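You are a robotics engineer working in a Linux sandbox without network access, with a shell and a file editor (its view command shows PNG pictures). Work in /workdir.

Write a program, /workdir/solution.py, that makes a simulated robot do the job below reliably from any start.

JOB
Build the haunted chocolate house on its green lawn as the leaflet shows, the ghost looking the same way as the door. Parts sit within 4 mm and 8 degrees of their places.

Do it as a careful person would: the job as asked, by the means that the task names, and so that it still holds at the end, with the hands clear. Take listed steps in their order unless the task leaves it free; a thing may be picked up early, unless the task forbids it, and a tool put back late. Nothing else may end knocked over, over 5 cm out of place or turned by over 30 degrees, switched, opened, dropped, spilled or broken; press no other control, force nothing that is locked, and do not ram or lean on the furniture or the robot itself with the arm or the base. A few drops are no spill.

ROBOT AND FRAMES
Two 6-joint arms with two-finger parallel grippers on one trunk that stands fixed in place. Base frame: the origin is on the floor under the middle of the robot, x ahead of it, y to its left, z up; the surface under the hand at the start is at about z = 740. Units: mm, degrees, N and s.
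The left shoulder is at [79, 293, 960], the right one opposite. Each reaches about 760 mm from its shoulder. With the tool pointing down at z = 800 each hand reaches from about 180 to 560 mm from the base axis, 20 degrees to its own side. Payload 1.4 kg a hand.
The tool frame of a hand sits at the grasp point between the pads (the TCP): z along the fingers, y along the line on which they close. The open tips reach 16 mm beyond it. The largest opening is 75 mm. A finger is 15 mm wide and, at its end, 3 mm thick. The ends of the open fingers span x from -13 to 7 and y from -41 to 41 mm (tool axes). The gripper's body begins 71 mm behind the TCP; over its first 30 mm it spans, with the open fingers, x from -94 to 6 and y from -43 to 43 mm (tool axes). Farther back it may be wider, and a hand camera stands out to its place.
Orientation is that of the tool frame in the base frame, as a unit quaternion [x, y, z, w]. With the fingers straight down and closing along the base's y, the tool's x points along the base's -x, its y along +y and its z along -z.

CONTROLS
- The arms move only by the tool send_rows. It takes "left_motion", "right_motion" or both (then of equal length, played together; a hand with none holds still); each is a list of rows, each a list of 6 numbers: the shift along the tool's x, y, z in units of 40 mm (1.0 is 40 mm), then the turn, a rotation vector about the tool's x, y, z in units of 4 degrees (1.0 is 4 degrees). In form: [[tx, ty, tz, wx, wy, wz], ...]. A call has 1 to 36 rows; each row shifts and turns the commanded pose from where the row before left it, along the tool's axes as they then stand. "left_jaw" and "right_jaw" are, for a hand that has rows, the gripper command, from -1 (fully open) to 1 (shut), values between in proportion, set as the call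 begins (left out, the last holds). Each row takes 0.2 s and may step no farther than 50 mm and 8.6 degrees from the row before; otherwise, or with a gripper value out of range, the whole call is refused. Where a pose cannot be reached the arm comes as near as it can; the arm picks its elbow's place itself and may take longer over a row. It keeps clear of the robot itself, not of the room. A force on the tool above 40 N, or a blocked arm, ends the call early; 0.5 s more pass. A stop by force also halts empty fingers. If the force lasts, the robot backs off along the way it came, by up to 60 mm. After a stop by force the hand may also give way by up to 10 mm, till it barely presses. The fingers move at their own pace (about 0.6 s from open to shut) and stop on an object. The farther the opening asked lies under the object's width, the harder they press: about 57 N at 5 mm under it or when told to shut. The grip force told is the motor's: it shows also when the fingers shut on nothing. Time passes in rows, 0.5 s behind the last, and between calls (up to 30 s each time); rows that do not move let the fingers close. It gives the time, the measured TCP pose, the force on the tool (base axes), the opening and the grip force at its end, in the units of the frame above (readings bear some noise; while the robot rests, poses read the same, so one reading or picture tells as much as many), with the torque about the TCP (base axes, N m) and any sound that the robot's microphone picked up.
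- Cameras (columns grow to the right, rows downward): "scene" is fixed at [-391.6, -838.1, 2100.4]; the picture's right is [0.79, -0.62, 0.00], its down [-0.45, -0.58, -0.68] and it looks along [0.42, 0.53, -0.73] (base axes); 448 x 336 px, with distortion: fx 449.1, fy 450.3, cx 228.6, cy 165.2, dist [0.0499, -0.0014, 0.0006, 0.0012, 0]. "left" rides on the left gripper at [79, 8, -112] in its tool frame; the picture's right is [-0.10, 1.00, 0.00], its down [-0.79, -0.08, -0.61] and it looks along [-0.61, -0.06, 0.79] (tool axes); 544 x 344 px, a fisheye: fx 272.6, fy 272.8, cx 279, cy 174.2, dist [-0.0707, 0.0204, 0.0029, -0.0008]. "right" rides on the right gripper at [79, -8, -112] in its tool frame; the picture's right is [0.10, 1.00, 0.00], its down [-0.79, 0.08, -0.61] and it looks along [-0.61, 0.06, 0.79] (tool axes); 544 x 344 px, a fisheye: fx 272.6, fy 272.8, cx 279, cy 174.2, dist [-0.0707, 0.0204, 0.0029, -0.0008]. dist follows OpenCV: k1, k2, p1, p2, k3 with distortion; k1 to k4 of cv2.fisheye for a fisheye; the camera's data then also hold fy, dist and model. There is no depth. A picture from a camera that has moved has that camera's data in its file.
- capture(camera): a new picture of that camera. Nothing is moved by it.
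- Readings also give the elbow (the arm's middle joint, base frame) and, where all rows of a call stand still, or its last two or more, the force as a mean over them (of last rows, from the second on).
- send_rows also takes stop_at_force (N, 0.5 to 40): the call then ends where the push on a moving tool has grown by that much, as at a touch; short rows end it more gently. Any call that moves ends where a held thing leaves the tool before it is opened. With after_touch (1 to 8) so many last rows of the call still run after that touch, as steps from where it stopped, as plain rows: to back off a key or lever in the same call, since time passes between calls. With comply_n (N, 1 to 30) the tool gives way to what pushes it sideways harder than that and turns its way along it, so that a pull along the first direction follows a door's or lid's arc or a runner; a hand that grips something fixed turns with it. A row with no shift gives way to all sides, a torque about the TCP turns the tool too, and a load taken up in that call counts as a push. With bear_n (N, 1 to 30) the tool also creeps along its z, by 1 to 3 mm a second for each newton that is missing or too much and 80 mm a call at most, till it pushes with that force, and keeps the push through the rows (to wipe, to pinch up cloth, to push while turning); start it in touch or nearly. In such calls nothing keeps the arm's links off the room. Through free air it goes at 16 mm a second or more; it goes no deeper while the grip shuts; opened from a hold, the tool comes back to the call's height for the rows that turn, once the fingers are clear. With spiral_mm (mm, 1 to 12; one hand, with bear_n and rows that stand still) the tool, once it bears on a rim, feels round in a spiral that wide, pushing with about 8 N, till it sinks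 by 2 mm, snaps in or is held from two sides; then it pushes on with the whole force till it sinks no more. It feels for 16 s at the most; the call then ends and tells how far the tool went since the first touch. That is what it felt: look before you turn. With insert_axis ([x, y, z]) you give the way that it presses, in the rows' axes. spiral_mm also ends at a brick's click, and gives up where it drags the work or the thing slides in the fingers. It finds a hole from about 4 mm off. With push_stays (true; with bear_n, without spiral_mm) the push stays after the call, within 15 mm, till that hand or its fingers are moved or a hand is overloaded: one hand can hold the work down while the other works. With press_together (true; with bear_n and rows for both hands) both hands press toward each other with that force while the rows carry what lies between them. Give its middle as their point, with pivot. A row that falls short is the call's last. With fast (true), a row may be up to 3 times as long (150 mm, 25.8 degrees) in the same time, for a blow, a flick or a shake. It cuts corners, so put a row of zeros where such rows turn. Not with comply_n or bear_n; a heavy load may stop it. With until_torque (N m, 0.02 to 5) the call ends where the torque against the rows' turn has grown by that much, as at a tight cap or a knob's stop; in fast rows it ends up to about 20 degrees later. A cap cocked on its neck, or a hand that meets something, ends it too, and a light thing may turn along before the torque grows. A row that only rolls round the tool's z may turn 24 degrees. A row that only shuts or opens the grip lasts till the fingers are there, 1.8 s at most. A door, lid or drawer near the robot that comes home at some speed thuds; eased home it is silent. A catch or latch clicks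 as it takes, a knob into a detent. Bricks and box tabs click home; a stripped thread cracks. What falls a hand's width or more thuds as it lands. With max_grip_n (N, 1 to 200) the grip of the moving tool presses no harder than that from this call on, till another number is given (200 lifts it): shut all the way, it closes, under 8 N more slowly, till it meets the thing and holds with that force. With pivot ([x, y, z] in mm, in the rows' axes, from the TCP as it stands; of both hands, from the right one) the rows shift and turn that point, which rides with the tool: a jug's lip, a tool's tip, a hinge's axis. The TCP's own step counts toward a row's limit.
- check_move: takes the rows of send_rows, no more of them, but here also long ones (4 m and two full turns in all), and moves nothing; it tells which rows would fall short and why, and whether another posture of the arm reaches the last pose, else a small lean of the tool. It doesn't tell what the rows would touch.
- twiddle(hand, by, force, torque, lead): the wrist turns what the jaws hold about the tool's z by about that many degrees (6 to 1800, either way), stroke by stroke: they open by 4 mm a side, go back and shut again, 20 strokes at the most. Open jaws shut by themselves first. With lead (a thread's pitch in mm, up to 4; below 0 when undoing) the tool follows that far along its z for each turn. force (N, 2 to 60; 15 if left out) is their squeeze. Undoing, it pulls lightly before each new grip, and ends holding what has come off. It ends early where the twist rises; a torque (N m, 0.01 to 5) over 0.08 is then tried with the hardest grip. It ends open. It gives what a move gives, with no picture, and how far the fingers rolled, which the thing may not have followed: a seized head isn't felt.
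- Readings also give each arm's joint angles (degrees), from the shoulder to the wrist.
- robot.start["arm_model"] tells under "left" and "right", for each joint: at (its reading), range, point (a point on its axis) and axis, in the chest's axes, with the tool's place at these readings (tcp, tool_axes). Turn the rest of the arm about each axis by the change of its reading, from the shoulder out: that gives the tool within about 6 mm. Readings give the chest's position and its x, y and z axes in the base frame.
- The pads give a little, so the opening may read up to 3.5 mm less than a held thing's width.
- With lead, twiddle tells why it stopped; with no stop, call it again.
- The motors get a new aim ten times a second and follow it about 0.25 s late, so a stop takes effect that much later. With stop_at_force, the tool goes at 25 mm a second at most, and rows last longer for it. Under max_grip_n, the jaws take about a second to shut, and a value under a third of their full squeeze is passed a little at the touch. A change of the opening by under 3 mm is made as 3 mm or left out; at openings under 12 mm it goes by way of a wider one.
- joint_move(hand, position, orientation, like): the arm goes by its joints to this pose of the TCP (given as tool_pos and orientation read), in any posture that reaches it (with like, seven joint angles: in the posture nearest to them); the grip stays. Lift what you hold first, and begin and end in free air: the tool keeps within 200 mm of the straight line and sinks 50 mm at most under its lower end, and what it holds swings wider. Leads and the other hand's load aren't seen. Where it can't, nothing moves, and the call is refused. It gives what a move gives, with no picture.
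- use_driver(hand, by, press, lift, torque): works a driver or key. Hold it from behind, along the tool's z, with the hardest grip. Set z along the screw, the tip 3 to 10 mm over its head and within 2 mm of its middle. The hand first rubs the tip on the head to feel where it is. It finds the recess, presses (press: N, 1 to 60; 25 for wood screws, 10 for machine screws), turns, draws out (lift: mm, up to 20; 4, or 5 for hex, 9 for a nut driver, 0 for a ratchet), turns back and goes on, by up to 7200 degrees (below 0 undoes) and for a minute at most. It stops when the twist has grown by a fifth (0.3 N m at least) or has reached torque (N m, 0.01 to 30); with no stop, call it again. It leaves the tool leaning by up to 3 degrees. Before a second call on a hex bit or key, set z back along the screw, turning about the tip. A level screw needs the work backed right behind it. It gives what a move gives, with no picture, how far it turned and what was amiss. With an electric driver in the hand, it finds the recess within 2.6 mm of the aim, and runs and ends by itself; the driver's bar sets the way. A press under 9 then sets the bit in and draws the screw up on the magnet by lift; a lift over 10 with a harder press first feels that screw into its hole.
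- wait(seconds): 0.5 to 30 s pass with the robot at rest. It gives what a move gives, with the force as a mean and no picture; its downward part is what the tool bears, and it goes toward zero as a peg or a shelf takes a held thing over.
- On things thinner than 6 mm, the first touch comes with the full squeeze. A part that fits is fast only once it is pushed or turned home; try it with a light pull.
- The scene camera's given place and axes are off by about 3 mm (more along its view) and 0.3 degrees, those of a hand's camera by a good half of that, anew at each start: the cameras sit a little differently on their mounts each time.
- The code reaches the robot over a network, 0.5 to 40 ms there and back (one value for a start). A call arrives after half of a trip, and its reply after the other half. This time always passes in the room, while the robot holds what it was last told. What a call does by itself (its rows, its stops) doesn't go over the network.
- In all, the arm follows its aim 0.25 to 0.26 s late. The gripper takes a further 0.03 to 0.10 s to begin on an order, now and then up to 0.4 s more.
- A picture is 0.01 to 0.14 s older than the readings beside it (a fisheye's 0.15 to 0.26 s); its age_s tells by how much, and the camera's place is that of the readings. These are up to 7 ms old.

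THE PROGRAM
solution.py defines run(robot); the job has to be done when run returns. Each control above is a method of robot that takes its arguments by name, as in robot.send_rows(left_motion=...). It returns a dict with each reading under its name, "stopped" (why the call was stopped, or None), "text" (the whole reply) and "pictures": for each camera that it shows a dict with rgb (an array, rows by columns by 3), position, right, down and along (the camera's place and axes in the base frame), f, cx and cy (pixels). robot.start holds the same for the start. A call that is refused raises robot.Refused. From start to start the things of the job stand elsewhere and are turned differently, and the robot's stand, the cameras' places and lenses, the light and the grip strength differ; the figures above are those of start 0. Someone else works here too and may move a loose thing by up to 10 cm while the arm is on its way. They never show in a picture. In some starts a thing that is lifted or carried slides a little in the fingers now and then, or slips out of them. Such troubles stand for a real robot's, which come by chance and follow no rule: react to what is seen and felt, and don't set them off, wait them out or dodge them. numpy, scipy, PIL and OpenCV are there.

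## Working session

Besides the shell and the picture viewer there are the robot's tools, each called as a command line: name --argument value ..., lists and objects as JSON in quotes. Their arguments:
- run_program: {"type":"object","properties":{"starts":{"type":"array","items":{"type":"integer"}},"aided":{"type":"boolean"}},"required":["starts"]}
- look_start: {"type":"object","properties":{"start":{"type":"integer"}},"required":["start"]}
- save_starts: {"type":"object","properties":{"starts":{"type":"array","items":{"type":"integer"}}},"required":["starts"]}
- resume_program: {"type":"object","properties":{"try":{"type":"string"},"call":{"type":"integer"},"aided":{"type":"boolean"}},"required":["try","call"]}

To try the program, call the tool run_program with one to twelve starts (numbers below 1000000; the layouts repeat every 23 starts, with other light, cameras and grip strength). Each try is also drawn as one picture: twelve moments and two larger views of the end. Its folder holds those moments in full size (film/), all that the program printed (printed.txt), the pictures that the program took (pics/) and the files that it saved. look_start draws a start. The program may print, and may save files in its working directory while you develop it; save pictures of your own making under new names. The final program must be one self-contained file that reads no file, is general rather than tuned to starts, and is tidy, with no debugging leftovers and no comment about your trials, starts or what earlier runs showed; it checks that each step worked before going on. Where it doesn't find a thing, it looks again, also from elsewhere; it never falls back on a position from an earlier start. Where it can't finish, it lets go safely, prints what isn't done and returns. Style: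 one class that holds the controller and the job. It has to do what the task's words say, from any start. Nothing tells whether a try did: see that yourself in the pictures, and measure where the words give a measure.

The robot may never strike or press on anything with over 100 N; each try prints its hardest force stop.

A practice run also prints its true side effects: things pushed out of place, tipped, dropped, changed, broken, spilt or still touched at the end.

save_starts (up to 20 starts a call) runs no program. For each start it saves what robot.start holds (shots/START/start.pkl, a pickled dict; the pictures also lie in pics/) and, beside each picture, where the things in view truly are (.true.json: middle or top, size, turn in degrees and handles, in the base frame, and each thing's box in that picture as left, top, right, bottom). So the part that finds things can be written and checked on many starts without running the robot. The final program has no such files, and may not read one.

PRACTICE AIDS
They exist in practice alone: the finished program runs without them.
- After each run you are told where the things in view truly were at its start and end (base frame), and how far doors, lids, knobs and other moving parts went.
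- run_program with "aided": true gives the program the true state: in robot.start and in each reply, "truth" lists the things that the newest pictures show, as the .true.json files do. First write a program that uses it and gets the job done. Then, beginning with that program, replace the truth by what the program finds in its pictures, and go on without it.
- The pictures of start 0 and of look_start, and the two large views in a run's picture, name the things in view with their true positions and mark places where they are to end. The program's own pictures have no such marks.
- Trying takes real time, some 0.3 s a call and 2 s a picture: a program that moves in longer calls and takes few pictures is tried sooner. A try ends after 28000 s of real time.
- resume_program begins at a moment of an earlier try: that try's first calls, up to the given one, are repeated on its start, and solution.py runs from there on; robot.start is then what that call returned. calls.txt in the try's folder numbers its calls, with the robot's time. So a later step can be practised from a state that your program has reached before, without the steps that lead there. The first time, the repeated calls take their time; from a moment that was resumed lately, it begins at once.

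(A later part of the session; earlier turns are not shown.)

View /tmp/m.png

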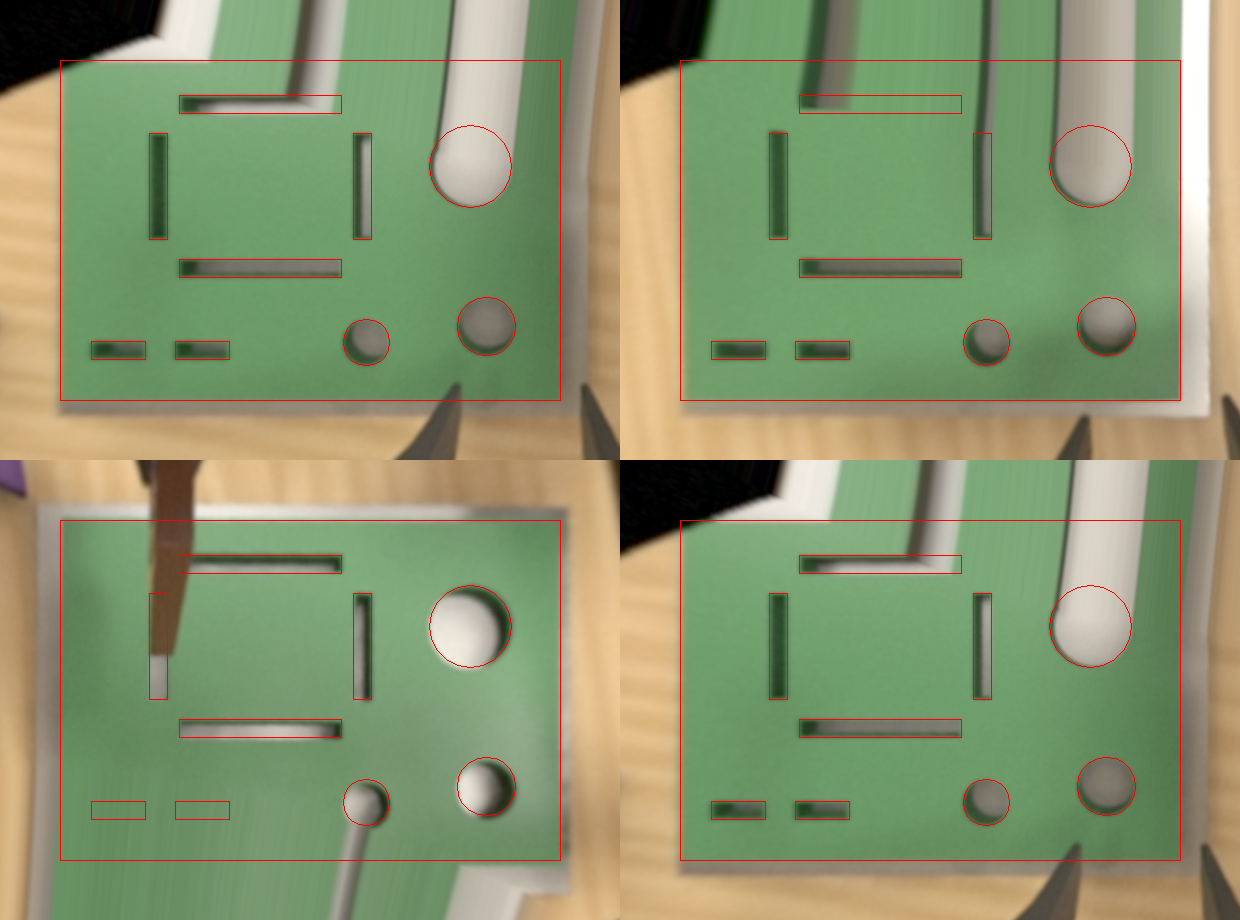

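```bash
cd /workdir && cat > asp.py <<'E'
from lk import *
from scipy.optimize import least_squares
def aspect(run,n):
    b,arm=load(run,n);b.say=lambda *a:None
    if b.lawn.pose is None: return None
    os.chdir('/tmp');view=b.look(arm);os.chdir('/workdir')
    if b.lawn.shown<250: return None
    line=b.outline(view,[b.lawn]);m,q=find_edges(view,line.pixels,line.normals,line.inner,line.outer,3);ok=q>.15
    T=between(b.place(arm.camera),b.lawn.pose);P=line.points[ok];tg=(line.pixels+m[:,None]*line.normals)[ok];N=line.normals[ok]
    def res(x):
        Q=P*[1+x[6]/100,1,1];Q[:,0]+=x[7]/100*P[:,1]
        return ((to_pixels(view.lens,apply(T@as_pose(x[:6]),Q))-tg)*N).sum(1)
    r=least_squares(res,np.zeros(8),loss='cauchy',f_scale=.3)
    return '%d:%.1f/%.1f'%(n,r.x[6],r.x[7])
for run in sys.argv[1:]:
    ns=sorted(int(os.path.basename(f)[2:].split('_')[0]) for f in glob.glob(f'runs/{run}/ck*_look.pkl'));ns=[n for n in ns if n<125]
    _print(run,*[a for a in (aspect(run,n) for n in ns[8:16]+ns[16::3]) if a])
E
python3 asp.py 021_start12 021_start13 021_start14 021_start16 021_start17 021_start20 021_start21 021_start22 021_start15
```

```text
Traceback (most recent call last):
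  File "/workdir/asp.py", line 17, in <module>
    _print(run,*[a for a in (aspect(run,n) for n in ns[8:16]+ns[16::3]) if a])
    ^^^^^^
NameError: name '_print' is not defined. Did you mean: 'print'?
```

```bash
cd /workdir && sed -i 's/_print(/print(/' asp.py && python3 asp.py 021_start12 021_start13 021_start14 021_start16 021_start17 021_start20 021_start21 021_start22 021_start15
```

```text
021_start12 29:0.4/0.3 32:-0.2/0.4 35:-0.5/0.4 43:-1.3/-0.1 58:-0.6/-0.9 59:-1.8/0.3 66:1.1/-2.7 71:-2.2/0.4 78:1.0/-2.7 83:-2.3/0.3 92:0.2/-2.5 117:-2.0/0.1
021_start13 29:-0.8/-0.1 32:-0.9/0.3 35:-0.6/-0.0 42:-1.1/0.0 80:1.5/1.2 85:-0.3/0.4 92:3.2/-0.6 114:4.1/-3.4 119:-0.1/0.2
021_start14 29:-0.5/0.2 32:-0.7/0.1 35:-0.7/-0.0 42:-0.4/-0.4 57:3.0/-0.3 58:0.7/0.2 65:2.8/-0.7 70:0.9/-0.0 92:0.2/0.2 104:-0.1/0.5
021_start16 29:-0.9/-0.3 32:-0.1/-0.0 35:-0.3/-0.2 42:-0.2/-0.4 57:0.3/-0.0 58:-0.1/0.8 65:0.5/-0.1 70:0.0/0.4 79:0.3/0.1 99:-0.5/0.4 106:0.5/-0.5 111:-0.3/0.6 120:0.2/-0.7
021_start17 29:-0.5/0.3 32:-0.2/0.2 35:-0.4/0.2 38:-0.3/0.2 41:-0.7/0.5 49:-1.1/0.9 73:-0.0/0.4 86:-0.1/0.4 99:-0.1/0.3 106:-0.2/-0.7 111:-0.0/0.3
021_start20 29:1.0/-0.5 32:-0.2/-0.2 35:-0.0/-0.4 41:0.4/-0.2 44:1.2/0.6 47:0.7/0.3 54:0.8/0.3 70:0.4/0.0 77:1.2/-0.5 82:0.3/0.3 90:0.2/-0.9 95:0.4/0.3 102:0.7/-0.4 107:0.2/0.3 116:0.9/-0.2
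021_start21 32:0.1/-0.4 35:0.1/-0.3 44:0.4/-0.3 47:0.2/-0.1 53:0.0/-0.4 56:-0.2/-0.2 59:-0.1/-0.1 82:0.7/0.2 94:0.9/-0.0 123:5.9/-3.5
021_start22 29:-1.0/-0.2 32:-0.3/0.1 35:-0.4/0.0 42:-0.7/-0.0 57:1.6/-0.1 58:0.1/0.5 65:2.8/0.3 70:-0.0/0.6 92:-0.2/0.1 99:1.4/-0.2 104:0.4/0.3 112:1.1/-0.2 117:0.2/0.2 124:0.5/0.1
021_start15 41:1.0/-0.2 42:-0.1/0.7 45:0.8/0.0 46:-0.3/0.2 49:0.6/0.3 50:-0.2/0.4 57:0.4/0.1 84:-0.2/0.1 101:1.9/-0.3
```

```bash
cd /workdir && python3 - <<'E'
s=open('asp.py').read()
s=s.replace("Q=P*[1+x[6]/100,1,1];Q[:,0]+=x[7]/100*P[:,1]","Q=P*[1+x[6]/100,1,1];pl=(np.abs(P[:,0])>130)|(np.abs(P[:,1])>90);Q[pl]=apply(shift(x[7],x[8])@turn(Z,x[9]),P[pl])")
s=s.replace("-tg)*N).sum(1)","-tg)*N).sum(1).tolist()+list(x[6:]*.05)").replace("np.zeros(8)","np.zeros(10)").replace("line.outer,3)","line.outer,5)")
s=s.replace("'%d:%.1f/%.1f'%(n,r.x[6],r.x[7])","'%d%s:%.1f(%.1f %.1f %.1f)%.2f'%(n,arm.hand[0],*r.x[6:],np.median(np.abs(r.fun)))")
open('asp2.py','w').write(s)
E
python3 asp2.py 021_start12 021_start15 021_start22
```

```text
021_start12 29l:0.9(1.2 0.6 -0.2)0.14 32l:0.1(0.0 0.8 -0.2)0.19 35l:-0.2(-0.4 0.7 -0.0)0.22 43l:-1.1(-1.6 0.3 -0.1)0.16 58r:-0.6(-3.2 -1.7 0.1)0.16 59l:-1.6(2.4 -0.2 -0.2)0.15 66r:-0.8(-3.3 -1.7 0.1)0.18 71l:-2.2(3.3 -2.6 -0.1)0.12 78r:-1.0(-3.5 -1.7 0.1)0.18 83l:-2.2(3.3 -0.0 0.0)0.15 92r:-0.8(-3.4 -1.7 0.1)0.17 117l:-1.8(-3.1 -0.2 -0.0)0.16
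021_start15 41r:0.7(-0.4 -3.0 0.1)0.14 42l:0.4(0.0 -0.5 0.0)0.10 45r:0.7(-0.4 -2.9 0.1)0.13 46l:-0.0(0.5 -0.5 0.0)0.11 49r:0.6(-0.4 -2.8 0.1)0.13 50l:0.0(0.5 -0.6 -0.0)0.12 57r:0.6(-0.5 -3.1 0.1)0.14 84l:0.4(-0.1 -0.7 0.0)0.11 101r:0.9(0.6 -1.8 -0.1)0.16
021_start22 29l:-0.6(-1.4 -0.7 0.4)0.15 32l:0.0(-1.1 -0.0 0.1)0.12 35l:0.1(-1.1 0.2 0.0)0.14 42l:-0.3(-1.2 -0.3 0.2)0.14 57r:1.0(2.6 -4.9 -0.0)0.13 58l:0.4(0.0 -0.2 -0.0)0.10 65r:1.4(2.1 -4.8 0.1)0.12 70l:0.2(0.2 -0.5 -0.2)0.13 92l:0.4(0.2 0.5 -0.0)0.10 99r:0.9(1.7 -3.2 -0.1)0.12 104l:0.4(0.1 1.2 -0.1)0.15 112r:0.9(1.9 -3.2 -0.1)0.12 117l:0.4(0.1 0.9 -0.2)0.14 124r:0.7(2.0 -3.3 -0.1)0.11
```

```bash
cd /workdir && cat > /tmp/x.py <<'E'
def squeeze(b, thing, pick=None):
    global GRIP, DRAG_GRIP
    GRIP = DRAG_GRIP = 5.0
    every = thing.grasps
    if pick: thing.grasps = [g for g in every if g.point == pick]
    plan = b.plan(thing, [b.place(thing)], [b.place(thing)])
    thing.grasps = every
    if not plan: return b.say('NOPLAN', thing.kind, pick)
    parent = thing.parent
    try: b.take(plan)
    except RuntimeError as e: return b.say('FAIL', e)
    arm = plan.arm; out = []
    def grip(n):
        b.play(arm, [b.posture(arm)], arm.gap + 5, pressing=True)
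        b.play(arm, [b.posture(arm)] * 8, 0.0, pressing=True, max_grip_n=n)
        b.take_readings(b.robot.wait(seconds=2)); out.append('%d:%.1f(%.0f)' % (n, arm.gap, b.reply[arm.hand + '_grip_force']))
    for n in (5, 15, 5, 30, 5, 60, 5): grip(n)
    b.say('SQUEEZE', thing.kind, pick, *out)
    b.play(arm, [b.posture(arm)], plan.start.gap, pressing=True)
    b.hand_over(thing, parent); arm.held = None; b.nudged(thing); b.leave(arm)

def main(b):
    b.survey()
    T = {t.kind: t for t in b.things}
    if b.edge > 260:
        for k in ('side wall', 'ghost', 'pumpkin', 'tower'): squeeze(b, T[k])
    elif b.edge > 210:
        squeeze(b, b.lawn, (84.3, -11.6, 16)); squeeze(b, b.lawn, (46, 32, 16)); squeeze(b, b.lawn, (112, -48, 16))
    else:
        for k in ('roof', 'spire', 'tombstone', 'door gable'): squeeze(b, T[k])
E
./build.sh dev /tmp/x.py
```

```text
(no output)
```

run_program --starts '[3,19,0]' --aided true

```text
start 3: the program ran to its end; ended at 271 s after 159 calls; force stops 0; side effects: none; picture: runs/022_start3/film.png
truly, at the start (base frame, mm): chocolate lawn middle [436.0, 110.0, 748.0], turned -103.0 degrees; moon gable middle [566.0, 374.0, 807.0], turned -97.0 degrees; door gable middle [519.0, 380.0, 807.0], turned -97.0 degrees; purple roof middle [646.0, -33.0, 786.0], turned -87.0 degrees; side wall middle [471.0, 386.0, 780.0], turned -97.0 degrees; side wall middle [424.0, 393.0, 780.0], turned -97.0 degrees; round tower middle [351.0, -203.0, 799.0], turned -11.0 degrees; purple spire middle [638.0, 110.0, 772.0], turned 101.0 degrees; tombstone middle [380.0, 427.0, 770.0], turned -97.0 degrees; tombstone middle [372.0, 371.0, 770.0], turned -97.0 degrees; chocolate ghost middle [450.0, -334.0, 769.0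], turned 75.0 degrees; chocolate pumpkin middle [543.0, -275.0, 763.0], turned -124.0 degrees; slotted block middle [471.0, 386.0, 749.0], turned -97.0 degrees
truly, at the end (base frame, mm): chocolate lawn middle [436.0, 110.0, 748.0], turned -103.0 degrees; moon gable middle [566.0, 374.0, 807.0], turned -97.0 degrees; door gable middle [519.0, 380.0, 807.0], turned -97.0 degrees; purple roof middle [646.0, -33.0, 786.0], turned -87.0 degrees; side wall middle [470.0, 386.0, 780.0], turned -97.0 degrees; side wall middle [424.0, 393.0, 780.0], turned -97.0 degrees; round tower middle [352.0, -202.0, 799.0], turned -11.0 degrees; purple spire middle [638.0, 110.0, 772.0], turned 101.0 degrees; tombstone middle [380.0, 427.0, 770.0], turned -97.0 degrees; tombstone middle [372.0, 371.0, 770.0], turned -97.0 degrees; chocolate ghost middle [450.0, -333.0, 769.0], turned 75.0 degrees; chocolate pumpkin middle [544.0, -277.0, 763.0], turned -124.0 degrees; slotted block middle [471.0, 386.0, 749.0], turned -97.0 degrees
real 339 s, cpu 13 s, sim 271 s, left 11

start 19: the program ran to its end; ended at 222 s after 131 calls; force stops 0; side effects: none; picture: runs/022_start19/film.png
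truly, at the start (base frame, mm): chocolate lawn middle [455.0, 56.0, 748.0], turned -84.0 degrees; moon gable middle [541.0, 289.0, 807.0], turned -89.0 degrees; door gable middle [493.0, 288.0, 807.0], turned -89.0 degrees; purple roof middle [494.0, -213.0, 786.0], turned 163.0 degrees; side wall middle [445.0, 288.0, 780.0], turned -89.0 degrees; side wall middle [397.0, 287.0, 780.0], turned -89.0 degrees; round tower middle [311.0, -317.0, 799.0], turned 119.0 degrees; purple spire middle [276.0, -82.0, 772.0], turned -31.0 degrees; tombstone middle [348.0, 315.0, 770.0], turned -89.0 degrees; tombstone middle [349.0, 259.0, 770.0], turned -89.0 degrees; chocolate ghost middle [383.0, -358.0, 769.0], turned 94.0 degrees; chocolate pumpkin middle [292.0, 45.0, 763.0], turned -41.0 degrees; slotted block middle [445.0, 288.0, 749.0], turned -89.0 degrees
truly, at the end (base frame, mm): chocolate lawn middle [458.0, 53.0, 748.0], turned -83.0 degrees; moon gable middle [541.0, 289.0, 807.0], turned -89.0 degrees; door gable middle [493.0, 288.0, 807.0], turned -89.0 degrees; purple roof middle [494.0, -213.0, 786.0], turned 163.0 degrees; side wall middle [445.0, 288.0, 780.0], turned -89.0 degrees; side wall middle [397.0, 287.0, 780.0], turned -89.0 degrees; round tower middle [311.0, -317.0, 799.0], turned 119.0 degrees; purple spire middle [276.0, -82.0, 772.0], turned -31.0 degrees; tombstone middle [348.0, 315.0, 770.0], turned -89.0 degrees; tombstone middle [349.0, 259.0, 770.0], turned -89.0 degrees; chocolate ghost middle [383.0, -358.0, 769.0], turned 94.0 degrees; chocolate pumpkin middle [292.0, 45.0, 763.0], turned -41.0 degrees; leaflet middle [750.0, 28.0, 873.0], turned -93.0 degrees; slotted block middle [445.0, 288.0, 749.0], turned -89.0 degrees
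real 290 s, cpu 12 s, sim 222 s, left 11

start 0: the program ran to its end; ended at 284 s after 160 calls; force stops 0; side effects: none; picture: runs/022_start0/film.png
truly, at the start (base frame, mm): chocolate lawn middle [433.0, 119.0, 748.0], turned -121.0 degrees; moon gable middle [501.0, 379.0, 807.0], turned -111.0 degrees; door gable middle [456.0, 396.0, 807.0], turned -111.0 degrees; purple roof middle [495.0, -170.0, 786.0], turned -90.0 degrees; side wall middle [411.0, 413.0, 780.0], turned -111.0 degrees; side wall middle [367.0, 430.0, 780.0], turned -111.0 degrees; round tower middle [276.0, -230.0, 799.0], turned 180.0 degrees; purple spire middle [487.0, -298.0, 772.0], turned 147.0 degrees; tombstone middle [332.0, 474.0, 770.0], turned -111.0 degrees; tombstone middle [312.0, 421.0, 770.0], turned -111.0 degrees; chocolate ghost middle [315.0, -90.0, 769.0], turned -75.0 degrees; chocolate pumpkin middle [599.0, -119.0, 763.0], turned -41.0 degrees; slotted block middle [411.0, 413.0, 749.0], turned -111.0 degrees
truly, at the end (base frame, mm): chocolate lawn middle [433.0, 119.0, 748.0], turned -121.0 degrees; moon gable middle [501.0, 379.0, 807.0], turned -111.0 degrees; door gable middle [456.0, 396.0, 807.0], turned -111.0 degrees; purple roof middle [495.0, -170.0, 786.0], turned -90.0 degrees; side wall middle [411.0, 413.0, 780.0], turned -111.0 degrees; side wall middle [367.0, 430.0, 780.0], turned -111.0 degrees; round tower middle [276.0, -230.0, 799.0], turned 180.0 degrees; purple spire middle [488.0, -298.0, 772.0], turned 147.0 degrees; tombstone middle [332.0, 474.0, 770.0], turned -111.0 degrees; tombstone middle [313.0, 421.0, 770.0], turned -111.0 degrees; chocolate ghost middle [315.0, -90.0, 769.0], turned -75.0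 degrees; chocolate pumpkin middle [599.0, -119.0, 763.0], turned -41.0 degrees; slotted block middle [411.0, 413.0, 749.0], turned -111.0 degrees
real 359 s, cpu 13 s, sim 284 s, left 11
```

```bash
cd /workdir; grep -h -E 'SQUEEZE|FAIL|NOPLAN' runs/022_start*/log.txt | cut -c1-220; wc src/*
```

```text
[58 104.4] SQUEEZE roof None 5:19.8(6) 15:19.8(14) 5:19.8(6) 30:19.5(28) 5:19.8(6) 60:18.2(57) 5:18.8(9)
[91 163.3] SQUEEZE spire None 5:44.5(7) 15:44.0(13) 5:44.5(7) 30:43.8(26) 5:44.5(7) 60:42.5(53) 5:43.8(6)
[125 224.8] SQUEEZE tombstone None 5:7.0(40) 15:7.0(40) 5:7.0(36) 30:7.0(35) 5:7.0(38) 60:6.8(58) 5:6.8(42)
[158 280.6] SQUEEZE door gable None 5:7.5(25) 15:7.5(30) 5:7.5(28) 30:7.5(45) 5:7.5(34) 60:7.2(57) 5:7.2(38)
[57 101.0] SQUEEZE lawn (84.3, -11.6, 16) 5:47.3(6) 15:47.2(12) 5:47.4(6) 30:46.4(29) 5:47.1(5) 60:45.9(50) 5:46.9(6)
[96 162.4] SQUEEZE lawn (46, 32, 16) 5:30.4(7) 15:28.6(11) 5:30.2(4) 30:28.1(29) 5:29.8(3) 60:27.8(52) 5:28.5(8)
[129 218.6] SQUEEZE lawn (112, -48, 16) 5:26.1(5) 15:23.8(9) 5:24.5(6) 30:23.2(30) 5:23.8(5) 60:23.2(51) 5:24.8(4)
[57 97.0] SQUEEZE side wall None 5:7.2(36) 15:7.2(35) 5:7.2(35) 30:7.2(40) 5:7.2(37) 60:7.0(54) 5:7.2(38)
[91 156.3] SQUEEZE ghost None 5:30.9(5) 15:30.6(11) 5:30.9(7) 30:30.2(26) 5:30.9(7) 60:29.6(54) 5:31.2(4)
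[124 212.2] SQUEEZE pumpkin None 5:38.4(7) 15:38.0(13) 5:38.4(7) 30:37.4(32) 5:38.4(7) 60:37.1(54) 5:38.7(4)
[157 268.3] SQUEEZE tower None 5:39.3(9) 15:39.0(12) 5:39.3(6) 30:38.4(31) 5:39.4(7) 60:37.6(52) 5:39.3(3)
   179    805   7507 src/dev.py
   456   2915  22378 src/p1.py
   556   3716  32171 src/p2.py
   365   2451  21674 src/p3.py
   424   2471  22476 src/p4.py
  1980  12358 106206 total
```

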